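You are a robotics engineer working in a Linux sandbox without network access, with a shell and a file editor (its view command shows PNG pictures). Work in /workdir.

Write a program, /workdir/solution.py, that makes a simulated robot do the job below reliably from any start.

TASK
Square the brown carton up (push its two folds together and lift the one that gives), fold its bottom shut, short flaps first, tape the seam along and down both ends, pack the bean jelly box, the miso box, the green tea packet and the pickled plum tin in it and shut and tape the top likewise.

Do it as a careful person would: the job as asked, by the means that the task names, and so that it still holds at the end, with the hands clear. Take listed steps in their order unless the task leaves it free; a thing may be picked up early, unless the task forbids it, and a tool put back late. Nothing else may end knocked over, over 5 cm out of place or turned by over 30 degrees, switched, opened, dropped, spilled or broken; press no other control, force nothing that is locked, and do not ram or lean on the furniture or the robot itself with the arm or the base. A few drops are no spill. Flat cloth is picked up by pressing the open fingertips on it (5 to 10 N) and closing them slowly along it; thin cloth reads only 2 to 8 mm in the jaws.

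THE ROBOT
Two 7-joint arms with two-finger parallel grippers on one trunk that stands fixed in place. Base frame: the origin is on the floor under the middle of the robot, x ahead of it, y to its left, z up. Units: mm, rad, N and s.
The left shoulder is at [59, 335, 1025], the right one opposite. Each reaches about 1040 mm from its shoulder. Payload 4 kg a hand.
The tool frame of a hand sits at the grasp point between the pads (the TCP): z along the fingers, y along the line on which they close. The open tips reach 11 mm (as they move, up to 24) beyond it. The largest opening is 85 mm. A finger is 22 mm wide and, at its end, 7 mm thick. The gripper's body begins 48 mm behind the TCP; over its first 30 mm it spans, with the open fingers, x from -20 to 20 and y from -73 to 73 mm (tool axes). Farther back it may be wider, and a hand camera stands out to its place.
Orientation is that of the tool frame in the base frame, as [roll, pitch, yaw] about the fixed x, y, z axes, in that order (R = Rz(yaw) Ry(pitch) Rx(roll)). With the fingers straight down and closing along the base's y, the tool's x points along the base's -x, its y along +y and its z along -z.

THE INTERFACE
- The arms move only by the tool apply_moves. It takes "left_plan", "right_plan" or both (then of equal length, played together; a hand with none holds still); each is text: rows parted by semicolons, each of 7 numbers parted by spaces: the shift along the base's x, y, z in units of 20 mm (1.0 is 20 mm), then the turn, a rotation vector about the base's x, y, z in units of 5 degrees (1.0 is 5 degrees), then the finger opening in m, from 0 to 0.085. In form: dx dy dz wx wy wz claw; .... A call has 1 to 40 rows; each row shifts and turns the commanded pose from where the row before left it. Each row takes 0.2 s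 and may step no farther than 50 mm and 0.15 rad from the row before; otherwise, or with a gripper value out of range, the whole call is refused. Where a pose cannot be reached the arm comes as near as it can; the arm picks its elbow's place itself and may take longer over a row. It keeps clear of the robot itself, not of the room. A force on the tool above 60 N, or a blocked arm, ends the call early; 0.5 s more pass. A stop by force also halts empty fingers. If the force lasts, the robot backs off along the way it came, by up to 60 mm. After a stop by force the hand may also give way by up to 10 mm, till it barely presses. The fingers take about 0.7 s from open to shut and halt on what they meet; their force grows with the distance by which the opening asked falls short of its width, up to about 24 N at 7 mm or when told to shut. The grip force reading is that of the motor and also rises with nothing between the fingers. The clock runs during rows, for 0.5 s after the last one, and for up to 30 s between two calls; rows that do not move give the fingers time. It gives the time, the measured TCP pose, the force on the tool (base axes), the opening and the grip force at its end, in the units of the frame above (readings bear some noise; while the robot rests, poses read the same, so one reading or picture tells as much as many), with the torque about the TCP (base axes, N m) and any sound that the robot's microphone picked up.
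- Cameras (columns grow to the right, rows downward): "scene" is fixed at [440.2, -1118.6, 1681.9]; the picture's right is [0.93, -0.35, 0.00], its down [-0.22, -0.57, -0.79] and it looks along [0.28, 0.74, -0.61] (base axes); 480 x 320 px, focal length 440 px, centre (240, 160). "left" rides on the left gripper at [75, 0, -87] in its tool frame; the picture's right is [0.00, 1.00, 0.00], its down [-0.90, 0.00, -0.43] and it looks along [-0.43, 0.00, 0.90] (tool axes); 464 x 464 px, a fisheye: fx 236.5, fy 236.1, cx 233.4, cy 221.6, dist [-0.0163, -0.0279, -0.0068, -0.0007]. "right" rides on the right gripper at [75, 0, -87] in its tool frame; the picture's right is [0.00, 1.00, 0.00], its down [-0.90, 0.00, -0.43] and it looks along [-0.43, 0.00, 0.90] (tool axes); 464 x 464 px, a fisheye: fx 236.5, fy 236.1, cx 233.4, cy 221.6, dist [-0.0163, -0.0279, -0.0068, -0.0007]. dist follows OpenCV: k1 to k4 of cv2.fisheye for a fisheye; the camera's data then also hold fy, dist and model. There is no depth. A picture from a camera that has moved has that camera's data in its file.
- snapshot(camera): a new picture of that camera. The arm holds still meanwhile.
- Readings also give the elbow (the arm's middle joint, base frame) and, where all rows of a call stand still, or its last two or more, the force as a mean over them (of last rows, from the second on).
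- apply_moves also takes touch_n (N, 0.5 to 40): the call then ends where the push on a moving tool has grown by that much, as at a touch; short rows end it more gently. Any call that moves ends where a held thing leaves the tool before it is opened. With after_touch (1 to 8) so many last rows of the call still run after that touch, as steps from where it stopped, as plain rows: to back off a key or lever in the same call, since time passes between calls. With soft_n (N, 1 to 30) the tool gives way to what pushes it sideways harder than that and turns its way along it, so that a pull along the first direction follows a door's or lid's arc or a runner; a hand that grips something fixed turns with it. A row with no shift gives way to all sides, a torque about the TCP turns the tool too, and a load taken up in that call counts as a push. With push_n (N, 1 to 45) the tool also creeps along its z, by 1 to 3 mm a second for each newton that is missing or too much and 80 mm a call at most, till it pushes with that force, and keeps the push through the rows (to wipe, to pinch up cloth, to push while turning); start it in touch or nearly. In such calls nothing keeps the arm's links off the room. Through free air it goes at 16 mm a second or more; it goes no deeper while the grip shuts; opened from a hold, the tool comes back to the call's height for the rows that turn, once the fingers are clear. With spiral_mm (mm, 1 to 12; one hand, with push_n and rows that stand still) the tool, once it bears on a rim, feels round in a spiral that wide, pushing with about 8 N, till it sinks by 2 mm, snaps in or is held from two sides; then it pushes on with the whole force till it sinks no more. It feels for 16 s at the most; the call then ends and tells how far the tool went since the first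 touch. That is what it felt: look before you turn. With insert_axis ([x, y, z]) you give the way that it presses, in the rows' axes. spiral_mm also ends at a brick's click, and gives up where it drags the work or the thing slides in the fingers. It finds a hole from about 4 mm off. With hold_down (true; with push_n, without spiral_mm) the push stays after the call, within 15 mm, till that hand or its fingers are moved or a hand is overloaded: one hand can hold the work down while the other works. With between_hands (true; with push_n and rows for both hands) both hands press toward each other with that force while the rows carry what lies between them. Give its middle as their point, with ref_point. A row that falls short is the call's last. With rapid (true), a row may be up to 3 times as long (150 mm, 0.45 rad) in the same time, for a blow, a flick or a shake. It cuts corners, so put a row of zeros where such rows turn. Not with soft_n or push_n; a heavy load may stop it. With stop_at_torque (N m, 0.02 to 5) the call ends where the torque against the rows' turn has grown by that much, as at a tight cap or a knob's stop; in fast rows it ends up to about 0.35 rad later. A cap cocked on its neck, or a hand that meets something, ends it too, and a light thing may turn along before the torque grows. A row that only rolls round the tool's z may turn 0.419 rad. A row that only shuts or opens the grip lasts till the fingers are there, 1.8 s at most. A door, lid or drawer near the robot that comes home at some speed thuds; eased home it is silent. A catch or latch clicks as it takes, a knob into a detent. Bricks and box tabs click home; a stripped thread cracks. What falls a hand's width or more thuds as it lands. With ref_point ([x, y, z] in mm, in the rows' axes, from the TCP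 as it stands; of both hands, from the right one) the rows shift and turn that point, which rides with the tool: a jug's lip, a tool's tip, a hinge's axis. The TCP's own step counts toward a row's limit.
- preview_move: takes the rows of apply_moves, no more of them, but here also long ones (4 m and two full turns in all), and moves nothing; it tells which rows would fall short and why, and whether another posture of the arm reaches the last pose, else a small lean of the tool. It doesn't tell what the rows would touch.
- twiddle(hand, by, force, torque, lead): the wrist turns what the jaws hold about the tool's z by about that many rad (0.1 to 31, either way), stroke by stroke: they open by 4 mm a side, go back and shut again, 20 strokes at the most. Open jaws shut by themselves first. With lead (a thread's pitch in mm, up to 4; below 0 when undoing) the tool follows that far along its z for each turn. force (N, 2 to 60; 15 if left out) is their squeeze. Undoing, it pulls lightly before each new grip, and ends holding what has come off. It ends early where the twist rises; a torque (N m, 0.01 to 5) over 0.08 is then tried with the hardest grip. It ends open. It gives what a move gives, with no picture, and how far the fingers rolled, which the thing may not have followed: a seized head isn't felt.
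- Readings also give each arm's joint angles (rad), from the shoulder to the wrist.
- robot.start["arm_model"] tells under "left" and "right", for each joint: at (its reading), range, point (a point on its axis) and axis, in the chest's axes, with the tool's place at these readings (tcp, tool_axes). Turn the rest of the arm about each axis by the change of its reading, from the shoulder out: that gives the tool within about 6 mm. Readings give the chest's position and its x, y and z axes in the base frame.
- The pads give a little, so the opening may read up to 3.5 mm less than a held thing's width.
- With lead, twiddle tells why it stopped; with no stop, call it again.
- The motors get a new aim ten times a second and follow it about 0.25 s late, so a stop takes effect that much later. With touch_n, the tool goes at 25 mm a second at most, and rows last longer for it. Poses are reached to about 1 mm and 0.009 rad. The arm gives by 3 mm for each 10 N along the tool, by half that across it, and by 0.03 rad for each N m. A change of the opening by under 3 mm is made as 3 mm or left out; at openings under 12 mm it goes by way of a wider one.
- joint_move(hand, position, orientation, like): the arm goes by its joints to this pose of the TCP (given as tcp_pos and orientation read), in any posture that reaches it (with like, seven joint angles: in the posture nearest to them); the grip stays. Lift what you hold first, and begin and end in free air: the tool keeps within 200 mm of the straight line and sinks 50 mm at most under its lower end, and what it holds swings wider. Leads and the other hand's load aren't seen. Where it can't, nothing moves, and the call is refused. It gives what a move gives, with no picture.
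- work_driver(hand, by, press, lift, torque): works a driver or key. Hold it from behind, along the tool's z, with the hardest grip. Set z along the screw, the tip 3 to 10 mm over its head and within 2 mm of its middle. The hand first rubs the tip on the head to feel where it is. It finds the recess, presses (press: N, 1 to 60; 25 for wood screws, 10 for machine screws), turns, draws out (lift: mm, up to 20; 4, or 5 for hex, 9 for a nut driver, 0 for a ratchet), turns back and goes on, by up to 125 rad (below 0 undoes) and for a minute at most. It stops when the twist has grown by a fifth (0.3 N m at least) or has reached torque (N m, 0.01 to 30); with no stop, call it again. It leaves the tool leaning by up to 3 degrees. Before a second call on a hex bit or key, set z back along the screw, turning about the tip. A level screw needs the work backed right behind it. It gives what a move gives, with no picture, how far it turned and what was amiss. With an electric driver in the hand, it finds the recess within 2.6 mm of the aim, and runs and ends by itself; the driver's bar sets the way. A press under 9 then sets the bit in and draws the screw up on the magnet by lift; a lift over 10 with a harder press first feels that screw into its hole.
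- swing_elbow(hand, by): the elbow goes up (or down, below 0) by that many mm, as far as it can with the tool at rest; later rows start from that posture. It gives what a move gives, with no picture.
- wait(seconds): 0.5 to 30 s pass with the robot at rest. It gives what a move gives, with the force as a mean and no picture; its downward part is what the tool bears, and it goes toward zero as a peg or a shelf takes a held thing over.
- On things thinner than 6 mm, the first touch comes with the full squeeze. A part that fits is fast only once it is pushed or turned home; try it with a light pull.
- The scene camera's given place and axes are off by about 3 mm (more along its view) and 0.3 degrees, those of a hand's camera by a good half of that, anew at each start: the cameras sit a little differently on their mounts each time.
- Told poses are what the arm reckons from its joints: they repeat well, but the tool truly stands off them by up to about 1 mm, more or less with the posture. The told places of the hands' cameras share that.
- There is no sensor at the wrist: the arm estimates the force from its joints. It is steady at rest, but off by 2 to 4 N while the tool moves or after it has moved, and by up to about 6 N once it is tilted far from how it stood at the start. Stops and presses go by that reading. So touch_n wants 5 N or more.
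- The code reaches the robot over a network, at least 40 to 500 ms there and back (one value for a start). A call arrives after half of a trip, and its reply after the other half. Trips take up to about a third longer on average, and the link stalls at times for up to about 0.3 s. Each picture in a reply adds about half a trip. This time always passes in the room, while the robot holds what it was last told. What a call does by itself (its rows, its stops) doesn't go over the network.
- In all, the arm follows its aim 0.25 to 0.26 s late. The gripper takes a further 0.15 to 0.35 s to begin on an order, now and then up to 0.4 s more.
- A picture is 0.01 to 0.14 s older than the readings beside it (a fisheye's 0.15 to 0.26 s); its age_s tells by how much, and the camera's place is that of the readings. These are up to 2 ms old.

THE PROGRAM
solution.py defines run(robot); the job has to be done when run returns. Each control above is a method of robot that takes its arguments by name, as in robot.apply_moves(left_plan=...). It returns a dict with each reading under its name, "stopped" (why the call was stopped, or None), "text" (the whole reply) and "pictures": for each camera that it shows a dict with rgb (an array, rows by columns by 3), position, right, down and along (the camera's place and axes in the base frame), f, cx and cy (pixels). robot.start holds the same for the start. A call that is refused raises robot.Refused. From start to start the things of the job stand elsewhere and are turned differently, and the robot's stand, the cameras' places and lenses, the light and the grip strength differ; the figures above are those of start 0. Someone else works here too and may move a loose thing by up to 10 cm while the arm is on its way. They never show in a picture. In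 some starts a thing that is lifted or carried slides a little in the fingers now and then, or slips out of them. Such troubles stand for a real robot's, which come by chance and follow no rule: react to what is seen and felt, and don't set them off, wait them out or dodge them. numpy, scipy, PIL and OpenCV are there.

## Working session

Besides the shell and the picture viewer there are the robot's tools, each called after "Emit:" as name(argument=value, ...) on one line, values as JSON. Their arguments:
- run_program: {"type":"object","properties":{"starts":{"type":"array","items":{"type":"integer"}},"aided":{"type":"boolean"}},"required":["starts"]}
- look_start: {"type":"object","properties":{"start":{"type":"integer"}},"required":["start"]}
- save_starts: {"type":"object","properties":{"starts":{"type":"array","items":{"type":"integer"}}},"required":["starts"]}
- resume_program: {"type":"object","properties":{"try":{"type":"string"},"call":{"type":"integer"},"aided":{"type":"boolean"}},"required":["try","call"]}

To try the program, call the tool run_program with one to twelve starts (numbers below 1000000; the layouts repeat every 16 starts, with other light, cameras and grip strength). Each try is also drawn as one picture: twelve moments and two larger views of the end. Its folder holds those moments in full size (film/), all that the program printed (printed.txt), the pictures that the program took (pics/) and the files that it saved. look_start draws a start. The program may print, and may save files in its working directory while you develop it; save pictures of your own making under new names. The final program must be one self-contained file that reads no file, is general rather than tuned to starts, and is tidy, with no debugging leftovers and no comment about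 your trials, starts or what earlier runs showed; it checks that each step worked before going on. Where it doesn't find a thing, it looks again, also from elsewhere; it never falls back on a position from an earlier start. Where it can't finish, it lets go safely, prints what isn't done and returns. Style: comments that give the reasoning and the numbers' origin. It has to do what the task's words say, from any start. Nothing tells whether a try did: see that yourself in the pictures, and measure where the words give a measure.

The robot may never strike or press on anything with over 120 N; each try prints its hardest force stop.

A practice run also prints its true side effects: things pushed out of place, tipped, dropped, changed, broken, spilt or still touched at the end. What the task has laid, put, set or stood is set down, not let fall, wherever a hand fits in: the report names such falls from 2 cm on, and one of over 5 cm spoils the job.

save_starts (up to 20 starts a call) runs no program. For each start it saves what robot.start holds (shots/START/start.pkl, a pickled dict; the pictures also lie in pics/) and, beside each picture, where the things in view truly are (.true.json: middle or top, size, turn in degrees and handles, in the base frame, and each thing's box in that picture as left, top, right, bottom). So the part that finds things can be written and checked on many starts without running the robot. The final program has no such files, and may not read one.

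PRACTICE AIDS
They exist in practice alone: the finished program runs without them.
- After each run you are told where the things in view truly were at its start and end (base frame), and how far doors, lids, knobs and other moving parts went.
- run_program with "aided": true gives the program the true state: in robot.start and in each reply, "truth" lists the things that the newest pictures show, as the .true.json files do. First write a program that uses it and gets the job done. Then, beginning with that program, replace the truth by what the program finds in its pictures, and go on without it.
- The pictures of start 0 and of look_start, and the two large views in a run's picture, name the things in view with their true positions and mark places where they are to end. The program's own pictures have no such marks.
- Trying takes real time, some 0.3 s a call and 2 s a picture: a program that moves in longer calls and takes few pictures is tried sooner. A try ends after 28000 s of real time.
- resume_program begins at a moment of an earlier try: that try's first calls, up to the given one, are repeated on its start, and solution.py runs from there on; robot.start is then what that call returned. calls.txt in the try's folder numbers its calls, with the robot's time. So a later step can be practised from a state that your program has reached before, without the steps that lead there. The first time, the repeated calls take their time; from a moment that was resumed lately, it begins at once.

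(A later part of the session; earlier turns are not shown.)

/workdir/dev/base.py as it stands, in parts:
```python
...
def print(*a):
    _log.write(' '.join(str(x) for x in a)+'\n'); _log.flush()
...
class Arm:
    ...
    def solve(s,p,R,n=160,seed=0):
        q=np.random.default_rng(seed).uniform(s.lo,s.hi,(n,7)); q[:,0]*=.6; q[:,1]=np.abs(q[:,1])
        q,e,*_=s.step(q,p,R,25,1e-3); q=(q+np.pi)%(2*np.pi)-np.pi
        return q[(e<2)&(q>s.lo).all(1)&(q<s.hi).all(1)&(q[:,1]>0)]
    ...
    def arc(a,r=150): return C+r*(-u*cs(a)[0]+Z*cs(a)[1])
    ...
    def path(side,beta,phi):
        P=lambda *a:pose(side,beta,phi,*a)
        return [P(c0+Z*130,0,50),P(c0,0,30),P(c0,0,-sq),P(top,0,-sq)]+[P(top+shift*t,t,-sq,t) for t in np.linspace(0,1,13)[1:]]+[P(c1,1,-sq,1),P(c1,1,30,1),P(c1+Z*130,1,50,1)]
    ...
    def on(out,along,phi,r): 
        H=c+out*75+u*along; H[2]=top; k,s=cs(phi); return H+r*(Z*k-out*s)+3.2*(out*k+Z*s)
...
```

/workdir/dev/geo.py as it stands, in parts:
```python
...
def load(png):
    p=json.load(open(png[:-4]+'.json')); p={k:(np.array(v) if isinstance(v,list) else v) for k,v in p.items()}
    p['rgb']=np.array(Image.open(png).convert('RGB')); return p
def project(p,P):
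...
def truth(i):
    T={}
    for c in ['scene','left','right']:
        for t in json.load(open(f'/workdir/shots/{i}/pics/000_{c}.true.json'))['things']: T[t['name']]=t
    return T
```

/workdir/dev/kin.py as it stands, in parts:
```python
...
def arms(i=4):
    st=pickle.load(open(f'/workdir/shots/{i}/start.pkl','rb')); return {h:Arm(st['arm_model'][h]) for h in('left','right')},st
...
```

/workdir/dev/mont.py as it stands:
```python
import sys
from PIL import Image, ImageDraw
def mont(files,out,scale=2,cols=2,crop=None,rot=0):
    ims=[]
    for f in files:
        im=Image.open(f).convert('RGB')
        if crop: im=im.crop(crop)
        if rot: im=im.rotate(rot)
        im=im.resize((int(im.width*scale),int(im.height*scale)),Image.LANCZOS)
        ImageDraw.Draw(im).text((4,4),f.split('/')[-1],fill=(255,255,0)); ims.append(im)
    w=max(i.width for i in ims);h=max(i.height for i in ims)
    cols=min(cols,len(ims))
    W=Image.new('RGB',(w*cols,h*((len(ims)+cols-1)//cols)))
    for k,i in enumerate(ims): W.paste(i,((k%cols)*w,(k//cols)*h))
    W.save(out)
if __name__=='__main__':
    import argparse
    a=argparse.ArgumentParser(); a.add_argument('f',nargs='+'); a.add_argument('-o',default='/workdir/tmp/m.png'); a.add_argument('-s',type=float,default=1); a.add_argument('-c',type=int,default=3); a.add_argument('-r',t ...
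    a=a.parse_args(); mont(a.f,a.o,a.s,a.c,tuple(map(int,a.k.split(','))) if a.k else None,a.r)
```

View /workdir/tmp/m.png

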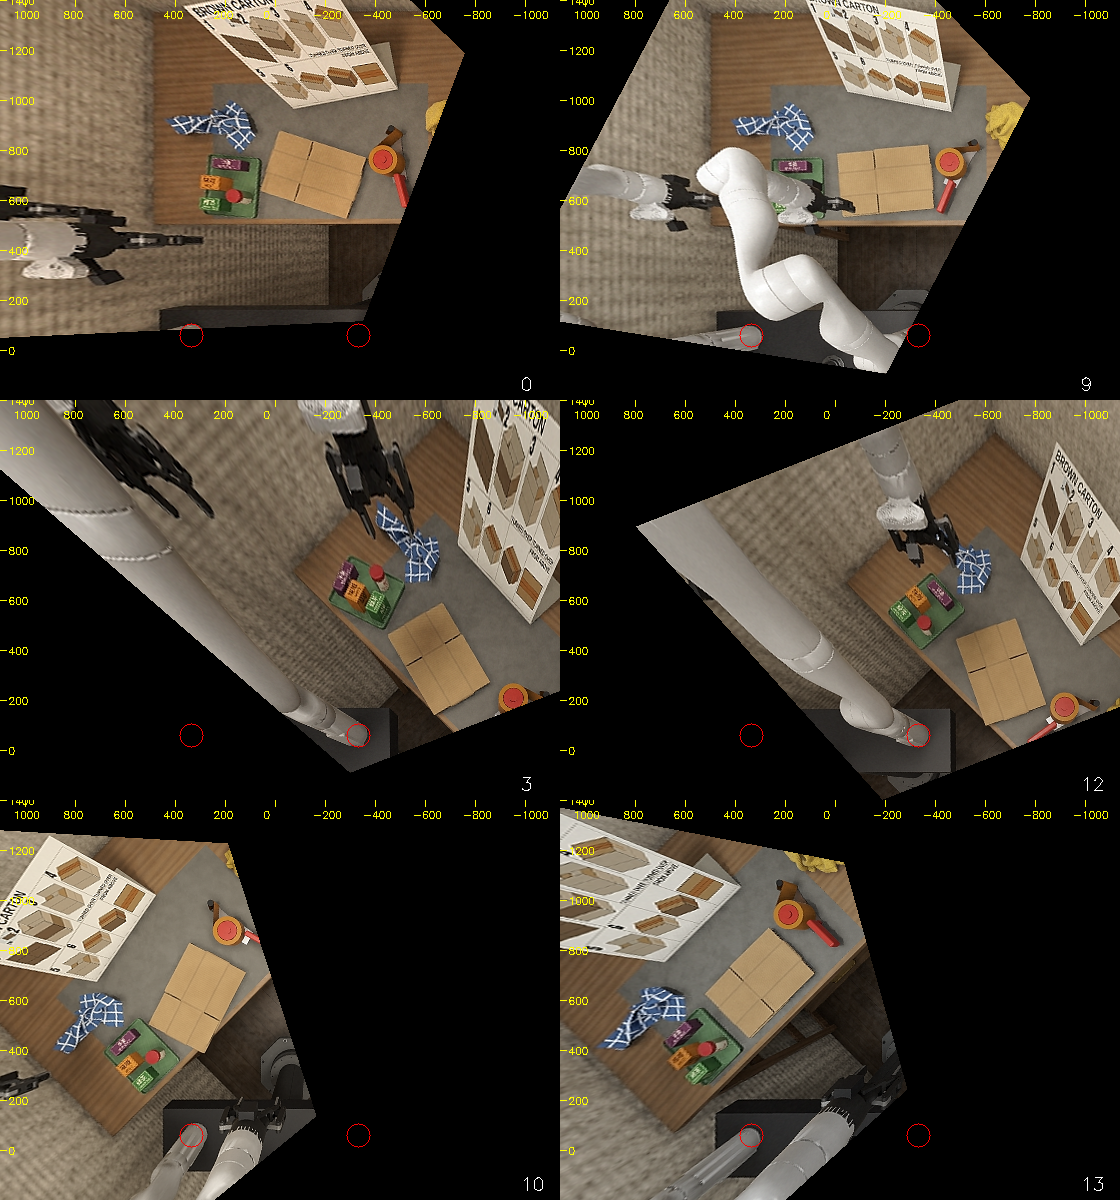

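```bash
cd /workdir; python3 - <<'E'
import sys; sys.path.insert(0,'dev')
from geo import *
def col(p,P):
    uv,ok=project(p,np.array(P,float)); H,W=p['rgb'].shape[:2]; ok=ok&(uv[:,0]>1)&(uv[:,0]<W-2)&(uv[:,1]>1)&(uv[:,1]<H-2)
    if not ok.any(): return '      -         '
    c=np.median(cv2.blur(p['rgb'],(3,3))[uv[ok,1].astype(int),uv[ok,0].astype(int)],0)+1
    return '%3d %5.2f %5.2f '%(c[0],np.log(c[0]/c[1]),np.log(c[1]/c[2]))
print('           carton          mat             wood            wall')
for i in range(16):
    T=truth(i); t=T['brown carton left wall']; v=-np.array(t['axis']); u=np.cross([0,0,1],v); C=np.array(t['pivot'])-u*35
    th={3:-45,8:-45,12:-45,10:45,11:45,13:45}.get(i,0); d=np.array([np.cos(np.radians(th)),np.sin(np.radians(th)),0]); l=np.cross([0,0,1],d)
    tr=np.array(T['miso box']['centre']); tr[2]=740; g=[(a,b) for a in(-1,0,1) for b in(-1,0,1)]
    for cam in ('scene','left','right'):
        p=load(f'shots/{i}/pics/000_{cam}.png')
        if cam!='scene' and i%4: continue
        print('%2d %6s'%(i,cam),col(p,[C+u*80*a+v*80*b for a,b in g]),col(p,[C+d*(200+b*20)+l*60*a-[0,0,9] for a,b in g]),col(p,[tr+d*(500+b*30)+l*(40*a) for a,b in g]),col(p,[tr+d*(100+b*80)+l*(500+40*a) for a,b in g]))
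E
python3 dev/mont.py shots/{0,4,8,12}/pics/000_{left,right}.png -s .8 -c 4
```

```text
           carton          mat             wood            wall
 0  scene 184  0.27  0.44  119  0.13  0.15  118  0.36  0.46  143  0.17  0.23 
 0   left 201  0.14  0.35   39  0.08  0.12   33  0.06  0.22  166  0.08  0.17 
 0  right 249  0.17  0.32  185  0.07  0.11   52  0.12  0.17  207  0.11  0.17 
 1  scene 206  0.19  0.36  145  0.06  0.13  218  0.05  0.09  181  0.12  0.16 
 2  scene 156  0.25  0.44  102  0.10  0.14  139  0.16  0.27  116  0.17  0.22 
 3  scene 146  0.24  0.43  103  0.07  0.12  106  0.28  0.32  130  0.12  0.19 
 4  scene 191  0.17  0.35  132  0.04  0.11  130  0.26  0.40  194  0.01  0.04 
 4   left 255  0.17  0.29   91  0.19  0.17   37  0.15  0.25  211  0.15  0.19 
 4  right 256  0.04  0.26  221  0.09  0.13   58  0.17  0.15        -         
 5  scene 183  0.20  0.38  118  0.03  0.09  122  0.28  0.36  236  0.02  0.04 
 6  scene 178  0.26  0.40  119  0.11  0.13  208  0.09  0.10  134  0.15  0.19 
 7  scene 177  0.21  0.41  115  0.04  0.14  180  0.08  0.14  138  0.10  0.20 
 8  scene 195  0.20  0.37  128  0.05  0.11  129  0.29  0.37  149  0.09  0.17 
 8   left 222  0.21  0.33  164  0.12  0.14   55  0.18  0.14  181  0.16  0.19 
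 8  right 211  0.20  0.33  152  0.10  0.11  156  0.29  0.39   38  0.14  0.13 
 9  scene 193  0.20  0.36  128  0.04  0.10  124  0.30  0.36  144  0.09  0.16 
10  scene 196  0.21  0.39  134  0.05  0.13  124  0.29  0.39  142  0.10  0.19 
11  scene 204  0.22  0.32  143  0.07  0.06  138  0.32  0.34  177  0.06  0.04 
12  scene 168  0.22  0.39  112  0.06  0.12  107  0.32  0.44  127  0.12  0.17 
12   left 233  0.14  0.30  192  0.09  0.17   55  0.10  0.11  111  0.07  0.16 
12  right 218  0.23  0.38  155  0.11  0.13  147  0.33  0.44   36  0.15  0.18 
13  scene 176  0.17  0.32  120  0.02  0.06  104  0.25  0.35  130  0.07  0.11 
14  scene 225  0.21  0.39  158  0.07  0.12  137  0.30  0.41  223  0.06  0.07 
15  scene 173  0.15  0.35  116  0.01  0.10  171  0.01  0.09  138  0.07  0.15 
```

View /workdir/tmp/m.png

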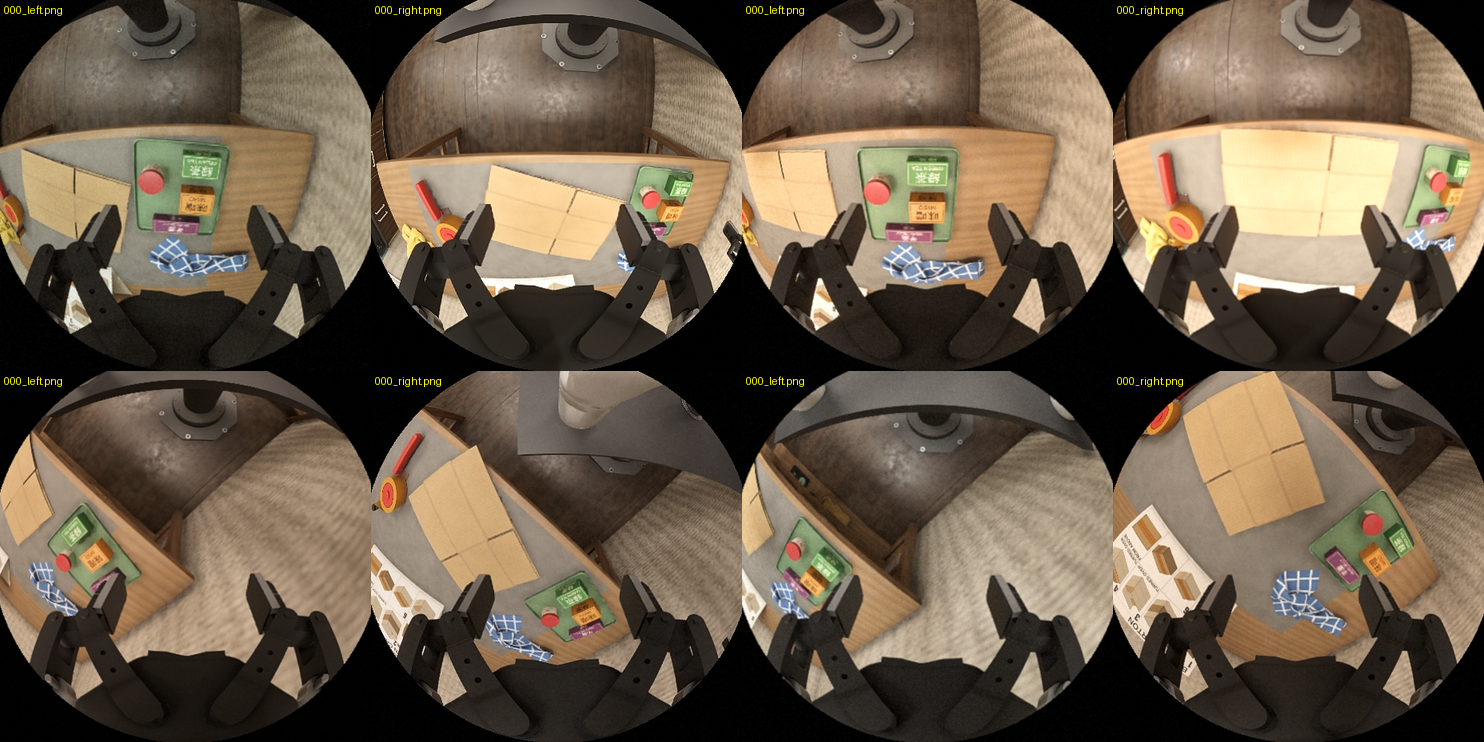

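```bash
mkdir -p /workdir/src && cd /workdir/src && cat > 10_geometry.py <<'E'
"""Squares a flat carton, shuts and tapes its bottom, packs it, and shuts and tapes its top.

Every step looks (a model of the thing is fitted to the hands' pictures), plans (many ways
of holding the hands are tried against a model of the room and the robot), acts, and checks.
Lengths are in mm and angles in degrees, except for joint angles (rad).
"""
import copy
import itertools
import re

import cv2
import numpy as np
from scipy.spatial.distance import cdist
from scipy.spatial.transform import Rotation

X, Y, Z = np.eye(3)
HANDS = ("left", "right")
OTHER = {"left": "right", "right": "left"}
SIDE = {"left": 1, "right": -1}


class Trouble(Exception):
    """A step could not be planned, was stopped, or did not have its effect."""


# ---------------------------------------------------------------------------------------
# Geometry. All of it broadcasts, so that hundreds of candidates are handled at once.
# ---------------------------------------------------------------------------------------

def vec(*parts):
    return np.stack(np.broadcast_arrays(*parts), -1).astype(float)


def col(numbers):
    return np.asarray(numbers, float)[..., None]


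def norm(v):
    return np.linalg.norm(v, axis=-1)


def unit(v):
    return v / col(norm(v))


def dot(a, b):
    return (a * b).sum(-1)


def cosd(angle):
    return np.cos(np.radians(angle))


def sind(angle):
    return np.sin(np.radians(angle))


def heading(angle):
    return vec(cosd(angle), sind(angle), 0)


def bearing(v):
    return np.degrees(np.arctan2(v[..., 1], v[..., 0]))


def wrap(angle, period=360):
    return (angle + period / 2) % period - period / 2


def level(point, z=0.0):
    """The point at another height."""
    return vec(point[..., 0], point[..., 1], z)


def turn(axis, angle):
    """The matrix of a turn about a unit axis."""
    k = np.cross(np.eye(3), np.asarray(axis, float)[..., None, :])
    return np.eye(3) + col(col(sind(angle))) * k + col(col(1 - cosd(angle))) * (k @ k)


def apply(matrix, v):
    return (matrix @ col(v))[..., 0]


def flip(matrix):
    return np.swapaxes(matrix, -1, -2)


def frame(z, y):
    """Axes with this z, and y as near to the given one as can be."""
    z, y = np.broadcast_arrays(unit(z), y)
    y = unit(y - z * col(dot(y, z)))
    return np.stack([np.cross(y, z), y, z], -1)


def rotvec(matrix):
    return Rotation.from_matrix(matrix).as_rotvec()


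def between(start, end, step, angle):
    """Poses (place, axes) from after start up to end, at most step mm and angle rad apart."""
    shift, spin = end[0] - start[0], rotvec(end[1] @ flip(start[1]))
    return max(1, int(np.ceil(max(norm(shift).max() / step, norm(spin).max() / angle) - 1e-6))), \
        lambda t: (start[0] + shift * t, Rotation.from_rotvec(spin * t).as_matrix() @ start[1])


def solid(centre, axes, half):
    """A block as one row: centre, axes, half sizes."""
    return np.concatenate([centre, np.ravel(axes), half])[None]


def corners(solids):
    signs = np.array(list(itertools.product((-1, 1), repeat=3)))
    return solids[:, None, :3] + (signs * solids[:, None, 12:]) @ flip(solids[:, 3:12].reshape(-1, 3, 3))


def distance(points, solids):
    """How far each point is from the nearest block (below 0 inside one)."""
    solids = solids.astype(np.float32)
    axes = solids[:, 3:12].reshape(-1, 3, 3)
    flat = points.reshape(-1, 3).astype(np.float32).T
    over = [np.abs(axes[:, :, i] @ flat - dot(axes[:, :, i], solids[:, :3])[:, None]) - solids[:, 12 + i, None]
            for i in range(3)]
    outside = np.sqrt(sum(np.maximum(o, 0) ** 2 for o in over))
    inside = np.minimum(np.maximum(np.maximum(over[0], over[1]), over[2]), 0)
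    return (outside + inside).min(0).reshape(points.shape[:-1])


def distance_to_balls(points, balls):
    """How far each point is from the nearest ball (rows of x, y, z, radius)."""
    return (cdist(balls[:, :3], points.reshape(-1, 3)) - balls[:, 3:4]).min(0).reshape(points.shape[:-1])
E
cat > 20_body.py <<'E'


# ---------------------------------------------------------------------------------------
# The robot's body, as balls: rows of x, y, z, radius, and the room that is wanted round it.
# ---------------------------------------------------------------------------------------

TIP_WIDTH, TIP_THICK = 22.0, 7.3
WRIST = 310.0               # from the wrist's centre to the TCP, by the arm model
REACH = (245.0, 728.0)      # from the shoulder to the wrist's centre, at the elbow's two limits


def tip_reach(gap):
    """How far the tips stand beyond the TCP: 11 mm when open, 23.5 when shut, on an arc."""
    return np.interp(gap, [0, 20, 40, 60, 85], [23.5, 23.3, 22, 18.5, 11])


# Tool frame. The camera's outer face (x = 96) and the box opposite (x = -52.5) were measured
# by touch, the rest in pictures of the hand.
HAND_BODY = np.array(
    [(0, y, -64, 19, 10) for y in (-18, 0, 18)]
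    + [(0, 0, -102, 34, 14), (0, 0, -130, 38, 16), (0, 0, -165, 44, 20), (56, 0, -112, 17, 14)]
    + [(x, y, z, 9, 10) for x, z in ((70, -90), (87, -91), (87, -107)) for y in (-12, 12)]
    + [(-42, y, z, 10.5, 10) for y in (-15, 15) for z in (-93, -110)]
    + [(x, y, -152, 24, 14) for x, y in ((58, -34), (58, 0), (58, 34), (28, -28), (28, 28))]
    + [(0, 0, z, 47, 25) for z in (-205, -250)], float)


def hand_balls(gap):
    """The hand at an opening. The tips' balls are mere points, as tips are meant to touch."""
    end, pad = tip_reach(gap), gap / 2 + TIP_THICK / 2
    crank = np.interp(gap, [0, 40, 60, 85], [39, 18, 8, -7])    # the linkage's first link, 32 mm long
    knuckle, knuckle_z = 30.6 + 31.7 * cosd(crank), -83.5 + 31.7 * sind(crank)
    joint, joint_z = gap / 2 + 25, end - 51
    finger = [(7.3, pad, end - 3.7, 0, 3.6), (7.3, pad, end - 15, 2, 3.6), (7.3, pad + 1, end - 28, 4, 3.6),
              (6, pad + 7, end - 40, 8, 5), (7, joint, joint_z, 7, 7),
              (7, (joint + knuckle) / 2, (joint_z + knuckle_z) / 2, 7, 8), (7, knuckle, knuckle_z, 7, 8)]
    both = [(sx * x, sy * y, z, r, room) for x, y, z, r, room in finger for sx in (-1, 1) for sy in (-1, 1)]
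    return np.vstack([both, HAND_BODY])


# The links: (from joint, to joint, share of the way, radius, room). The elbow wants the most
# room, since the robot picks its place itself and may differ a little from the plan.
LINKS = np.array([(1, 3, 0.4, 52, 25), (1, 3, 0.6, 48, 30), (1, 3, 0.8, 52, 40), (1, 3, 1.0, 64, 45),
                  (3, 5, 0.3, 50, 40), (3, 5, 0.55, 48, 35), (3, 5, 0.8, 48, 30), (3, 5, 1.0, 55, 30)])


class Arm:
    """One arm's kinematics, for many postures at once."""

    def __init__(self, start, hand):
        model = start["arm_model"][hand]
        chest = np.array(start["chest position"], float)
        axes = Rotation.from_matrix(np.array(start["chest axes"], float).T).as_matrix()
        self.at = np.array(model["at"])
        self.low, self.high = np.array(model["range"]).T
        self.points = np.array(model["point"]) @ axes.T + chest
        self.axes = unit(np.array(model["axis"]) @ axes.T)
        self.tcp = axes @ np.array(model["tcp"]) + chest
        self.tool = axes @ Rotation.from_matrix(np.array(model["tool_axes"]).T).as_matrix()
        self.shoulder = self.points[1]
        self.load = np.zeros((0, 5))    # what the hand holds, as balls in the tool frame

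    def forward(self, q):
        """The TCP, the tool's axes, and a point on and the direction of each joint's axis."""
        spins = turn(self.axes, np.degrees(q - self.at))
        spin, shift = np.tile(np.eye(3), (len(q), 1, 1)), np.zeros((len(q), 3))
        points, axes = np.empty((2, len(q), 7, 3))
        for i in range(7):
            points[:, i], axes[:, i] = spin @ self.points[i] + shift, spin @ self.axes[i]
            spin = spin @ spins[:, i]
            shift = points[:, i] - spin @ self.points[i]
        return spin @ self.tcp + shift, spin @ self.tool, points, axes

    def track(self, q, place, tool, rounds, damping=1e-4):
        """Goes to a pose with the least joint motion, as the robot does in its rows.

        Gives the postures, what is left of the error (mm; a rad counts as 300), and the joints' places.
        """
        for left in range(rounds, -1, -1):
            now, axes, points, joint_axes = self.forward(q)
            spin = tool @ flip(axes)
            skew = (spin - flip(spin))[:, [2, 0, 1], [1, 2, 0]] / 2
            angle = np.arctan2(norm(skew), (np.trace(spin, axis1=1, axis2=2) - 1) / 2)
            error = np.hstack([(place - now) / 1000, 0.3 * skew * col(angle / (norm(skew) + 1e-9))])
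            if not left:
                return q, norm(error) * 1000, points
            jac = np.concatenate([np.cross(joint_axes, now[:, None] - points) / 1000, joint_axes * 0.3], 2)
            step = apply(jac, np.linalg.solve(flip(jac) @ jac + damping * np.eye(6), col(error))[..., 0])
            q = q + step * np.minimum(1, 0.6 / (np.abs(step).max(1, keepdims=True) + 1e-9))

    def stretch(self, place, tool):
        """How well a pose lies within reach: 1 is comfortable, 0 is at the limit."""
        span = norm(place - WRIST * tool[..., 2] - self.shoulder)
        return np.minimum((REACH[1] - span) / 30, (span - REACH[0]) / 40)

    def ease(self, q):
        """The same for the joints' limits and for the wrist's singular, straight posture."""
        limits = np.delete(np.minimum(q - self.low, self.high - q), 3, 1) / (0.4, 0.3, 0.4, 0.4, 0.2, 0.5)
        return np.minimum(limits.min(1), np.minimum(np.abs(q[:, 5]) / 0.3, q[:, 1] / 0.15))

    def hand(self, gap):
        return np.vstack([hand_balls(gap), self.load])

    @staticmethod
    def links(points):
        a, b = LINKS[:, :2].astype(int).T
        return points[:, a] + (points[:, b] - points[:, a]) * LINKS[:, 2:3]

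    def body(self, q, gap):
        """The centres of all balls for each posture (links first), and their radius and room."""
        place, tool, points, _ = self.forward(q)
        hand = self.hand(gap)
        centres = np.concatenate([self.links(points), place[:, None] + hand[:, :3] @ flip(tool)], 1)
        return centres, np.vstack([LINKS[:, 3:], hand[:, 3:]])


def aim(azimuth, lean, roll=0):
    """Tool axes for a hand that leans from upright toward an azimuth.

    With no roll the fingers close along a level line and the camera is on the upper side.
    """
    upright = np.column_stack([-X, Y, -Z])
    return turn(Z, azimuth) @ turn(Y, lean) @ upright @ turn(Z, roll)


def touch(point, tool, gap, toward, finger=0):
    """The pose in which the tips, going toward a direction, first meet something at a point.

    finger is +1 or -1 for the one finger on that side of the tool's y, or 0 for both.
    Within 5 degrees of flat, the middle of an edge counts instead of its corner.
    """
    lead = np.clip(12 * apply(flip(tool), toward), -1, 1)
    middle = finger * (gap + TIP_THICK) / 2
    half = np.where(finger == 0, gap / 2 + TIP_THICK, TIP_THICK / 2)
    corner = vec(lead[..., 0] * TIP_WIDTH / 2, middle + lead[..., 1] * half, tip_reach(gap))
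    return Pose(point - apply(tool, corner), tool, gap)


class Pose:
    """A hand's place, axes and opening.

    press is added to the place only when the move is made: the arm is springy (about
    0.75 mm for each N), so aiming past a surface sets the force on it.
    """

    def __init__(self, place, tool, gap, press=np.zeros(3)):
        self.place, self.tool, self.gap, self.press = place, tool, gap, press

    def __add__(self, shift):
        return Pose(self.place + shift, self.tool, self.gap, self.press)

    def pressing(self, press):
        return Pose(self.place, self.tool, self.gap, press)

    def opened(self, gap):
        return Pose(self.place, self.tool, gap, self.press)

    def back(self, length):
        """Drawn back along the fingers."""
        return self + self.tool[..., 2] * -length

    def carried(self, spin, start, end):
        """Moved with a thing that turns by spin while its point start goes to end."""
        return Pose(end + apply(spin, self.place - start), spin @ self.tool, self.gap, apply(spin, self.press))
E
cat > 30_things.py <<'E'


# ---------------------------------------------------------------------------------------
# The things of the job. Their sizes are the makers' and were checked in pictures.
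# ---------------------------------------------------------------------------------------

TABLE = 740.0
LONG, WIDE, HIGH, FLAP, CARD = 220.0, 150.0, 101.0, 76.0, 3.2   # the carton, inside; its flaps; its card
SUNK = 4.0      # the short flaps' creases lie this much lower, so that the long flaps shut over them
SLOT = 3.0      # what is cut away at each side of a flap


class Carton:
    """Its axes run along the long walls, across them, and toward the end whose flaps are flaps[1].

    Walls 0 to 3 face -across, +along, +across and -along. skew is the angle between a long
    and a short wall (2 when flat, 90 when square); a flap is at 0 when open and 90 when shut.
    """

    def __init__(self, centre, axes, skew, flaps=None):
        self.centre, self.axes, self.skew = centre, axes, skew
        self.flaps = np.zeros((2, 4)) if flaps is None else flaps

    def but(self, **changes):
        other = copy.copy(self)
        other.__dict__.update(changes)
        return other

    def folded(self, walls, angle):
        """With the upper flaps of these walls at that angle."""
        flaps = self.flaps.copy()
        flaps[1, walls] = angle
        return self.but(flaps=flaps)

    def wall(self, i):
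        """The middle of a wall's inner face, its outward direction, and half its length and height."""
        along, across, _ = self.axes.T
        sign = 1 if i in (1, 2) else -1
        if i % 2:
            out = along * sind(self.skew) + across * cosd(self.skew)
            return self.centre + sign * along * LONG / 2, sign * out, WIDE / 2, HIGH / 2 - SUNK
        short = across * sind(self.skew) - along * cosd(self.skew)
        return self.centre + sign * short * WIDE / 2, sign * across, LONG / 2, HIGH / 2

    def flap(self, i, end=1):
        """The middle of a flap's crease, the direction to its tip, and the way its outer face looks."""
        middle, out, _, height = self.wall(i)
        up, angle = self.axes[:, 2] * (2 * end - 1), self.flaps[end, i]
        return middle + up * height, up * cosd(angle) - out * sind(angle), out * cosd(angle) + up * sind(angle)

    def on_flap(self, i, radius, shift):
        """A point on an upper flap's outer face, radius from its crease, and the way into that face."""
        crease, tip, out = self.flap(i)
        return crease + col(radius) * tip + CARD * out + shift, -out

    def solids(self):
        """For each wall: the wall, its flaps[0] and its flaps[1]."""
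        plates = []
        for i in range(4):
            middle, out, length, height = self.wall(i)
            plates.append(solid(middle + out * CARD / 2, frame(out, self.axes[:, 2]), (length, height, CARD / 2)))
            for end in (0, 1):
                crease, tip, out = self.flap(i, end)
                plates.append(solid(crease + tip * FLAP / 2 + out * CARD / 2, frame(out, tip),
                                    (length - SLOT, FLAP / 2, CARD / 2)))
        return np.vstack(plates)

    def resting(self):
        return self.but(centre=self.centre + Z * (TABLE - corners(self.solids())[..., 2].min()))

    def turned(self, spin, centre):
        return self.but(centre=centre, axes=spin @ self.axes)

    def facing(self, yaw):
        """The same standing carton, named so that flaps[1] are the upper ones and along is nearest to yaw."""
        along, across, up = self.axes.T
        flaps, skew = self.flaps, self.skew
        if up[2] < 0:
            across, up, flaps, skew = -across, -up, flaps[::-1, [2, 1, 0, 3]], 180 - skew
        if along @ heading(yaw) < 0:
            along, across, flaps = -along, -across, flaps[:, [2, 3, 0, 1]]
        return Carton(self.centre, np.column_stack([along, across, up]), skew, flaps)


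class Thing:
    """A rigid thing: blocks in its own frame, and where that frame is."""

    def __init__(self, blocks, centre, axes):
        self.blocks, self.centre, self.axes = blocks, centre, axes

    def solids(self, grow=0.0):
        return np.vstack([solid(self.centre + self.axes @ b[:3], self.axes @ b[3:12].reshape(3, 3), b[12:] + grow)
                          for b in self.blocks])

    def turned(self, spin, centre):
        return Thing(self.blocks, centre, spin @ self.axes)


def block(size, centre=(0, 0, 0), yaw=0):
    return solid(np.array(centre, float), turn(Z, yaw), np.array(size, float) / 2)


def drum(diameter, height, centre=(0, 0, 0)):
    """An upright cylinder, as an octagon."""
    return np.vstack([block((diameter, diameter * 0.414, height), centre, yaw) for yaw in (0, 45, 90, 135)])


TRAY, TRAY_FLOOR = (200, 240, 14), 4.0
GOODS = {"miso box": (70, 52, 40), "green tea packet": (75, 48, 36),
         "bean jelly box": (110, 38, 28), "pickled plum tin": (52, 52, 43)}


def goods(name, centre, yaw):
    size = GOODS[name]
    return Thing(drum(size[0], size[2]) if "tin" in name else block(size), centre, turn(Z, yaw))


# The tape gun's frame: x from the handle to the head, z up as it lies on its side, 29 mm above the table.
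GUN_HEIGHT, HANDLE_Y = 29.0, -18.0
ROLL, ROLL_RADIUS = np.array([38.0, 9.0, 0.0]), 54.0
ROLLER, ROLLER_RADIUS = np.array([142.0, -50.5, 0.0]), 12.0
GUN_BLOCKS = np.vstack([block((130, 22, 34), (-88, HANDLE_Y, 0)), drum(2 * ROLL_RADIUS, 58, ROLL),
                        block((76, 44, 58), (118, -40, 0), -10)])
GUN_BALLS = np.array(
    [(x, HANDLE_Y, 0, 17, 15) for x in (-138, -108, -78)]
    + [(*(ROLL + heading(a) * (ROLL_RADIUS - 14))[:2], z, 14, 6) for a in range(0, 360, 40) for z in (-15, 15)]
    + [(*ROLLER[:2], z, ROLLER_RADIUS - 4, 4) for z in (-22, 0, 22)]
    + [(x, y, z, r, 3) for x, y, r in ((129, -26, 1), (105, -30, 8)) for z in (-22, 22)], float)


def held(balls, thing, place, tool):
    """A thing's balls in the frame of the tool that holds it."""
    return np.hstack([(thing.centre + balls[:, :3] @ thing.axes.T - place) @ tool, balls[:, 3:]])


class Room:
    """The table by its front left corner, where it meets the side wall, and the way into its depth."""

    def __init__(self, corner, yaw):
        self.corner, self.yaw = level(corner, TABLE), yaw
        self.deep, self.leftward = heading(yaw), heading(yaw + 90)
        at = lambda depth, left, z: self.corner + self.deep * depth + self.leftward * left + Z * z
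        self.table = block((1000, 2000, 200), at(500, -1000, -100), yaw)
        self.rest = np.vstack([
            block((5000, 400, 3000), at(0, 190, 0), yaw),           # the wall, taken 10 mm nearer
            block((560, 2000, 640), at(720, -1000, 0), yaw),        # the instruction card and all behind it
            block((170, 380, 80), at(385, -230, 0), yaw),           # the cloth behind the tray
            block((320, 910, 200), (0, 0, TABLE - 100)),            # the robot's stand and its arms' feet
            block((100, 110, 700), (59, 332, TABLE)), block((100, 110, 700), (59, -332, TABLE))])

    def depth(self, points):
        return (points - self.corner) @ self.deep
E
cat > 40_planner.py <<'E'


# ---------------------------------------------------------------------------------------
# Planning. A score of 1 means that every ball has the room it wants, 0 that one touches.
# ---------------------------------------------------------------------------------------

GOOD, PASSABLE = 0.7, 0.3


class Plan:
    """Many candidate ways for one or both hands through the same stages, of which one is chosen."""

    def __init__(self, count, seed=0):
        self.count, self.random = count, np.random.default_rng(seed)
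        self.stages, self.solids, self.ways, self.cost, self.loads = [], [], {}, {}, []
        self.score, self.merit, self.best, self.joints, self.why = -1.0, -9.0, {}, {}, ""

    def some(self, low, high):
        return self.random.uniform(low, high, self.count)

    def any(self, *choices):
        return self.random.choice(choices, self.count)

    def add(self, stage, solids, load=None, **poses):
        """Appends a pose for each hand (one left out stays), with poses between for the checks."""
        full = lambda a, *shape: np.broadcast_to(a, (self.count, *shape))
        poses = {h: Pose(full(p.place, 3), full(p.tool, 3, 3), p.gap, full(p.press, 3)) for h, p in poses.items()}
        poses = {**{h: way[-1] for h, way in self.ways.items()}, **poses}
        lines = {h: between((way[-1].place, way[-1].tool), (poses[h].place, poses[h].tool), 32, 0.3)
                 for h, way in self.ways.items()}
        parts = max([n for n, _ in lines.values()], default=1)
        for k in range(1, parts + 1):
            for hand, pose in poses.items():
                self.ways.setdefault(hand, []).append(Pose(*lines[hand][1](k / parts), pose.gap) if k < parts else pose)
            self.stages.append(stage if k == parts else None)
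            self.solids.append(solids)
            self.loads.append(load)

    def poses(self, *stages):
        """The chosen poses of these stages, for each hand."""
        return {h: [Pose(p.place[self.best[h]] + p.press[self.best[h]], p.tool[self.best[h]], p.gap)
                    for p, stage in zip(way, self.stages) if stage in stages] for h, way in self.ways.items()}

    def placed(self, arm, hand, k, which):
        """The hand's balls at the kth pose of some candidates: centres, radius and room."""
        pose, balls = self.ways[hand][k], arm.hand(self.ways[hand][k].gap)
        centres = pose.place[which, None] + balls[:, :3] @ flip(pose.tool[which])
        if self.loads[k] is not None:
            load = np.broadcast_to(self.loads[k][:, :3], (len(which), len(self.loads[k]), 3))
            centres, balls = np.concatenate([centres, load], 1), np.vstack([balls, self.loads[k]])
        return centres, balls[:, 3], balls[:, 4]

    def shortlist(self, arm, hand, now, still):
        """One hand's best (merit, score, candidate, postures); still is the resting arm's balls, if any."""
        def room(k, centres, radius, wanted):
            free = distance(centres, self.solids[k])
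            if still is not None:
                free = np.minimum(free, distance_to_balls(centres, still) - 8)
            return ((free - radius) / wanted).min(1)

        way, cost = self.ways[hand], self.cost.get(hand, 0) + np.zeros(self.count)
        score = np.minimum(1, np.min([arm.stretch(p.place + p.press, p.tool) for p in way], 0))
        self.why = "out of the %s arm's reach" % hand
        for k in range(len(way)):
            alive = np.flatnonzero(score > 0.05)
            if not len(alive):
                return []
            self.why = "no room for the %s hand" % hand
            score[alive] = np.minimum(score[alive], room(k, *self.placed(arm, hand, k, alive)))
        top = np.argsort(cost - score)[:min(40, (score > 0.05).sum())]

        # Postures for the first pose: from the present one, and from seeds all over the joints' ranges.
        which = np.repeat(top[score[top] > 0.05], 20)
        q = self.random.uniform(arm.low, arm.high, (len(which), 7))
        q[:, 0], q[:, 1] = q[:, 0] * 0.6, np.abs(q[:, 1]) * 0.7
        q[::20] = now
        q[1::20] = now + self.random.normal(0, 0.4, q[1::20].shape)
        q[2::20] = now * (1, 1, 1, 1, 1, 1, 0)
        q = wrap(arm.track(q, way[0].place[which], way[0].tool[which], 22, 1e-3)[0], 2 * np.pi)
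        score, path = score[which], np.zeros((len(which), 0, 7))
        self.why = "no posture for the %s arm" % hand
        for k, pose in enumerate(way):
            q, error, points = arm.track(q, pose.place[which], pose.tool[which], 3)
            links = arm.links(points)
            own = norm(links[:, :3, None] - self.placed(arm, hand, k, which)[0][:, None, ::3]).min((1, 2))
            score = np.min([score, 2 - error / 2, arm.ease(q), (own - 75) / 40,
                            room(k, links, LINKS[:, 3], LINKS[:, 4])], 0)
            alive = score > 0.05
            if not alive.any():
                return []
            q, which, score, path = q[alive], which[alive], score[alive], np.hstack([path, q[:, None]])[alive]
        merit = score - cost[which] - 0.06 * np.abs(path[:, 0] - now).max(1)
        chosen = []
        for i in np.argsort(-merit):
            if len(chosen) < 60 and sum(c[2] == which[i] for c in chosen) < 3:
                chosen.append((merit[i], score[i], which[i], path[i]))
        return chosen

    def choose(self, bot):
        hands = list(self.ways)
        still = bot.balls(OTHER[hands[0]]) if len(hands) == 1 else None
        lists = []
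        for hand in hands:
            lists.append(self.shortlist(bot.arms[hand], hand, bot.joints(hand), still))
            if not lists[-1]:
                return self
        bodies = {}

        def body(hand, entry):
            if id(entry) not in bodies:
                bodies[id(entry)] = [bot.arms[hand].body(q[None], pose.gap) for q, pose in zip(entry[3], self.ways[hand])]
            return bodies[id(entry)]

        def apart(a, b):
            # The robot itself refuses to bring its two arms nearer than about 8 mm.
            return min(((cdist(p[0], q[0]) - s[:, :1] - t[:, 0] - 8) / np.maximum(s[:, 1:], t[:, 1])).min()
                       for (p, s), (q, t) in zip(body(hands[0], a), body(hands[1], b)))

        # Sets in the order of their own merit, till none can beat the best in spite of the room between the arms.
        for entries in sorted(itertools.product(*lists), key=lambda es: -np.mean([e[0] for e in es]))[:900]:
            merit, score = np.mean([e[0] for e in entries]), min(e[1] for e in entries)
            if merit <= self.merit:
                break
            score = min(score, apart(*entries)) if len(hands) == 2 else score
            merit += score - np.mean([e[1] for e in entries])
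            if merit > self.merit:
                self.merit, self.score, self.why = merit, score, "too little room"
                self.best = {h: e[2] for h, e in zip(hands, entries)}
                self.joints = {h: e[3] for h, e in zip(hands, entries)}
        return self


def best_plan(bot, what, plans, enough=GOOD):
    """The first of these plans that is good, or else the best."""
    best = None
    for plan in plans:
        plan.choose(bot)
        if best is None or plan.score > best.score:
            best = plan
        if plan.score >= enough:
            break
    if best is None or best.score < PASSABLE:
        raise Trouble("no way to %s (%s)" % (what, best.why if best else "no place for it"))
    return best


def find_route(arm, start, goal, gap, solids, other):
    """Postures from start to goal between which the joints can turn evenly, clear of everything."""
    def clearance(q):
        centres, sizes = arm.body(q, gap)
        free = np.minimum(distance(centres, solids), distance_to_balls(centres, other)) - sizes[:, 0]
        own = norm(centres[:, :3, None] - centres[:, None, len(LINKS)::3]).min((1, 2)) - 75
        return np.minimum(free.min(1), own)

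    ends = clearance(np.array([start, goal]))

    def free(a, b):
        q = np.linspace(a, b, int(np.abs(b - a).max() / 0.05) + 2)
        # 30 mm all round, but near either end no more than there is at that end.
        wanted = np.min([np.full(len(q), 30.0)] + [room - 4 + 40 * norm(q - end) for room, end in zip(ends, (start, goal))], 0)
        return (clearance(q[::4]) > wanted[::4]).all() and (clearance(q) > wanted).all()

    if free(start, goal):
        return [start, goal]
    random = np.random.default_rng(0)
    via = start + (goal - start) * random.uniform(0, 1, (1500, 1))
    via = np.clip(via + random.normal(0, 1, (1500, 7)) * random.uniform(0.1, 0.9, (1500, 1)), arm.low + 0.15, arm.high - 0.15)
    via = via[(clearance(via) > 40) & (via[:, 1] > 0)]
    from_start, to_goal = [], []
    for q in via[np.argsort(norm(via - start) + norm(via - goal))][:400]:
        first, last = free(start, q), free(q, goal)
        if first and last:
            return [start, q, goal]
        from_start += [q] * bool(first)
        to_goal += [q] * bool(last)
    for a, b in sorted(itertools.product(from_start, to_goal), key=lambda pair: norm(pair[0] - pair[1]))[:400]:
        if free(a, b):
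            return [start, a, b, goal]
    return None
E
cat > 50_motion.py <<'E'


# ---------------------------------------------------------------------------------------
# Moving
# ---------------------------------------------------------------------------------------

class Bot:
    """The robot, with its last readings and the poses that its hands were last told."""

    def __init__(self, robot):
        self.robot, self.last, self.heard = robot, robot.start, ""
        self.arms = {h: Arm(robot.start, h) for h in HANDS}
        self.told = {h: Pose(self.place(h), self.tool(h), min(85.0, self.gap(h))) for h in HANDS}

    def place(self, hand):
        return np.array(self.last[hand + "_tcp_pos"], float)

    def tool(self, hand):
        return Rotation.from_euler("xyz", self.last[hand + "_orientation"]).as_matrix()

    def gap(self, hand):
        return float(self.last[hand + "_finger_gap"])

    def force(self, hand):
        return np.array(self.last[hand + "_force"], float)

    def joints(self, hand):
        return np.array(self.last[hand + "_joint angles"], float)

    def balls(self, hand):
        centres, sizes = self.arms[hand].body(self.joints(hand)[None], self.gap(hand))
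        return np.hstack([centres[0], sizes[:, :1]])

    def call(self, control, **arguments):
        self.last = getattr(self.robot, control)(**arguments)
        self.heard += " ".join(re.findall(r"heard:.*", self.last["text"]))

    def go(self, ways, step=20.0, angle=0.1, **options):
        """Takes the hands through lists of poses together, in rows of at most step mm and angle rad.

        Tells whether a touch that was asked for ended the move; any other stop is Trouble.
        """
        rows, last = {h: [] for h in ways}, {h: self.told[h] for h in ways}
        for poses in zip(*ways.values()):
            poses = dict(zip(ways, poses))
            lines = {h: between((last[h].place, last[h].tool), (p.place, p.tool), step, angle) for h, p in poses.items()}
            parts = max(n for n, _ in lines.values())
            for hand, pose in poses.items():
                rows[hand] += [Pose(*lines[hand][1](k / parts), pose.gap) for k in range(1, parts + 1)]
            last = poses
        for _ in range(30):
            self.call("apply_moves", **{h + "_plan": self.write(h, rows[h][:40]) for h in ways}, **options)
            text, done = self.last["text"], 40
            if self.last["stopped"] or re.search("out of reach|fell short", text):
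                # After a stop the robot goes on from where the hands are.
                for hand in ways:
                    self.told[hand] = Pose(self.place(hand), self.tool(hand), self.told[hand].gap)
                if "touch_n" in options and "touch" in str(self.last["stopped"]):
                    return True
                # Card that leaves two open tips is taken for a lost load and ends the call: go on.
                row = re.search(r"stopped in.*?row (\d+)", text)
                if "left the tool" not in text or not row or any(len(self.arms[h].load) for h in ways):
                    raise Trouble("a move was stopped: %s" % (self.last["stopped"] or "out of reach"))
                done = min(int(row.group(1)), len(rows[hand]) - 1)
            rows = {h: rows[h][done:] for h in ways}
            if not any(rows.values()):
                return False
        raise Trouble("a move was stopped again and again")

    def write(self, hand, poses):
        """Poses as the text of rows, in the interface's units, within its limits of 50 mm and 0.15 rad."""
        rows = []
        for pose in poses:
            told = self.told[hand]
            shift, spin = pose.place - told.place, rotvec(pose.tool @ told.tool.T)
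            shift, spin = shift * min(1, 49 / (norm(shift) + 1e-9)), spin * min(1, 0.148 / (norm(spin) + 1e-9))
            rows.append(" ".join("%.5f" % n for n in (*shift / 20, *np.degrees(spin) / 5, pose.gap / 1000)))
            self.told[hand] = Pose(told.place + shift, Rotation.from_rotvec(spin).as_matrix() @ told.tool, pose.gap)
        return ";".join(rows)

    def play(self, plan, *stages, shift=None, **options):
        """Plays stages of a plan, with a correction to each hand's places if one is given."""
        ways = {h: [p + (shift or {}).get(h, 0) for p in way] for h, way in plan.poses(*stages).items()}
        return self.go(ways, **options)

    def grip(self, **gaps):
        self.go({h: [self.told[h].opened(gap)] for h, gap in gaps.items()})

    def begin(self, plan, solids):
        """Brings the hands to a plan's first poses, in the postures that it needs."""
        first = {h: way[0] for h, way in plan.poses(plan.stages[0]).items()}
        gaps = {h: p.gap for h, p in first.items() if abs(p.gap - self.told[h].gap) > 3}
        if gaps:
            self.grip(**gaps)
        for order in itertools.permutations(first):
            routes, bodies = {}, {h: self.balls(h) for h in HANDS}
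            for hand in order:
                arm, goal, gap = self.arms[hand], plan.joints[hand][0], self.gap(hand)
                routes[hand] = find_route(arm, self.joints(hand), goal, gap, solids, bodies[OTHER[hand]])
                if routes[hand] is None:
                    break
                centres, sizes = arm.body(goal[None], gap)
                bodies[hand] = np.hstack([centres[0], sizes[:, :1]])
            else:
                for hand in order:
                    self.travel(hand, routes[hand], first[hand])
                return
        raise Trouble("no free way for the arms")

    def travel(self, hand, route, end):
        # joint_move finds no way through large changes of posture, so it gets them piece by piece.
        for start, goal in zip(route, route[1:]):
            parts = max(1, int(np.ceil(np.abs(goal - start).max() / 0.9)))
            for q in np.linspace(start, goal, parts + 1)[1:]:
                place, tool = (a[0] for a in self.arms[hand].forward(q[None])[:2])
                if np.allclose(q, route[-1]):
                    place, tool = end.place, end.tool
                self.call("joint_move", hand=hand, position=place.tolist(), like=q.tolist(),
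                          orientation=Rotation.from_matrix(tool).as_euler("xyz").tolist())
                if self.last["stopped"]:
                    self.told[hand] = Pose(self.place(hand), self.tool(hand), self.told[hand].gap)
                    raise Trouble("an arm was stopped on its way: %s" % self.last["stopped"])
                self.told[hand] = Pose(place, tool, self.told[hand].gap)
E
cd /workdir; grep -h -o "stopped in[^;]*" runs/0*/log.txt | sort | uniq -c | sort -rn | head -12; python3 - <<'E'
import pickle
s=pickle.load(open('/workdir/shots/4/start.pkl','rb')); print(s.keys()); print(s['pictures']['left'].keys())
E
tail -5 runs/020_start4/calls.txt | cut -c1-200
```

```text
      1 stopped in row 7 (right hand): the held thing left the tool
      1 stopped in row 7 (right hand): the force on the tool changed by as much as was asked
      1 stopped in row 4 (right hand): the held thing left the tool
      1 stopped in row 4 (right hand): the held thing l
      1 stopped in row 16 (right hand): the force on th
      1 stopped in row 15 (right hand): the force on the tool passed its limit at 60 N (the readings are f
dict_keys(['stopped', 'text', 'clock', 'left_tcp_pos', 'left_orientation', 'left_force', 'left_wrist_torque', 'left_finger_gap', 'left_finger_force', 'left_joint angles', 'left_elbow', 'right_tcp_pos', 'right_orientation', 'right_force', 'right_wrist_torque', 'right_finger_gap', 'right_finger_force', 'right_joint angles', 'right_elbow', 'chest position', 'chest axes', 'pictures', 'arm_model'])
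dict_keys(['position', 'right', 'down', 'along', 'f', 'cx', 'cy', 'fy', 'dist', 'model', 'age_s', 'rgb'])
80 199.5 s snapshot
81 199.7 s snapshot
82 205.2 s apply_moves
83 205.3 s snapshot
84 205.5 s snapshot
```

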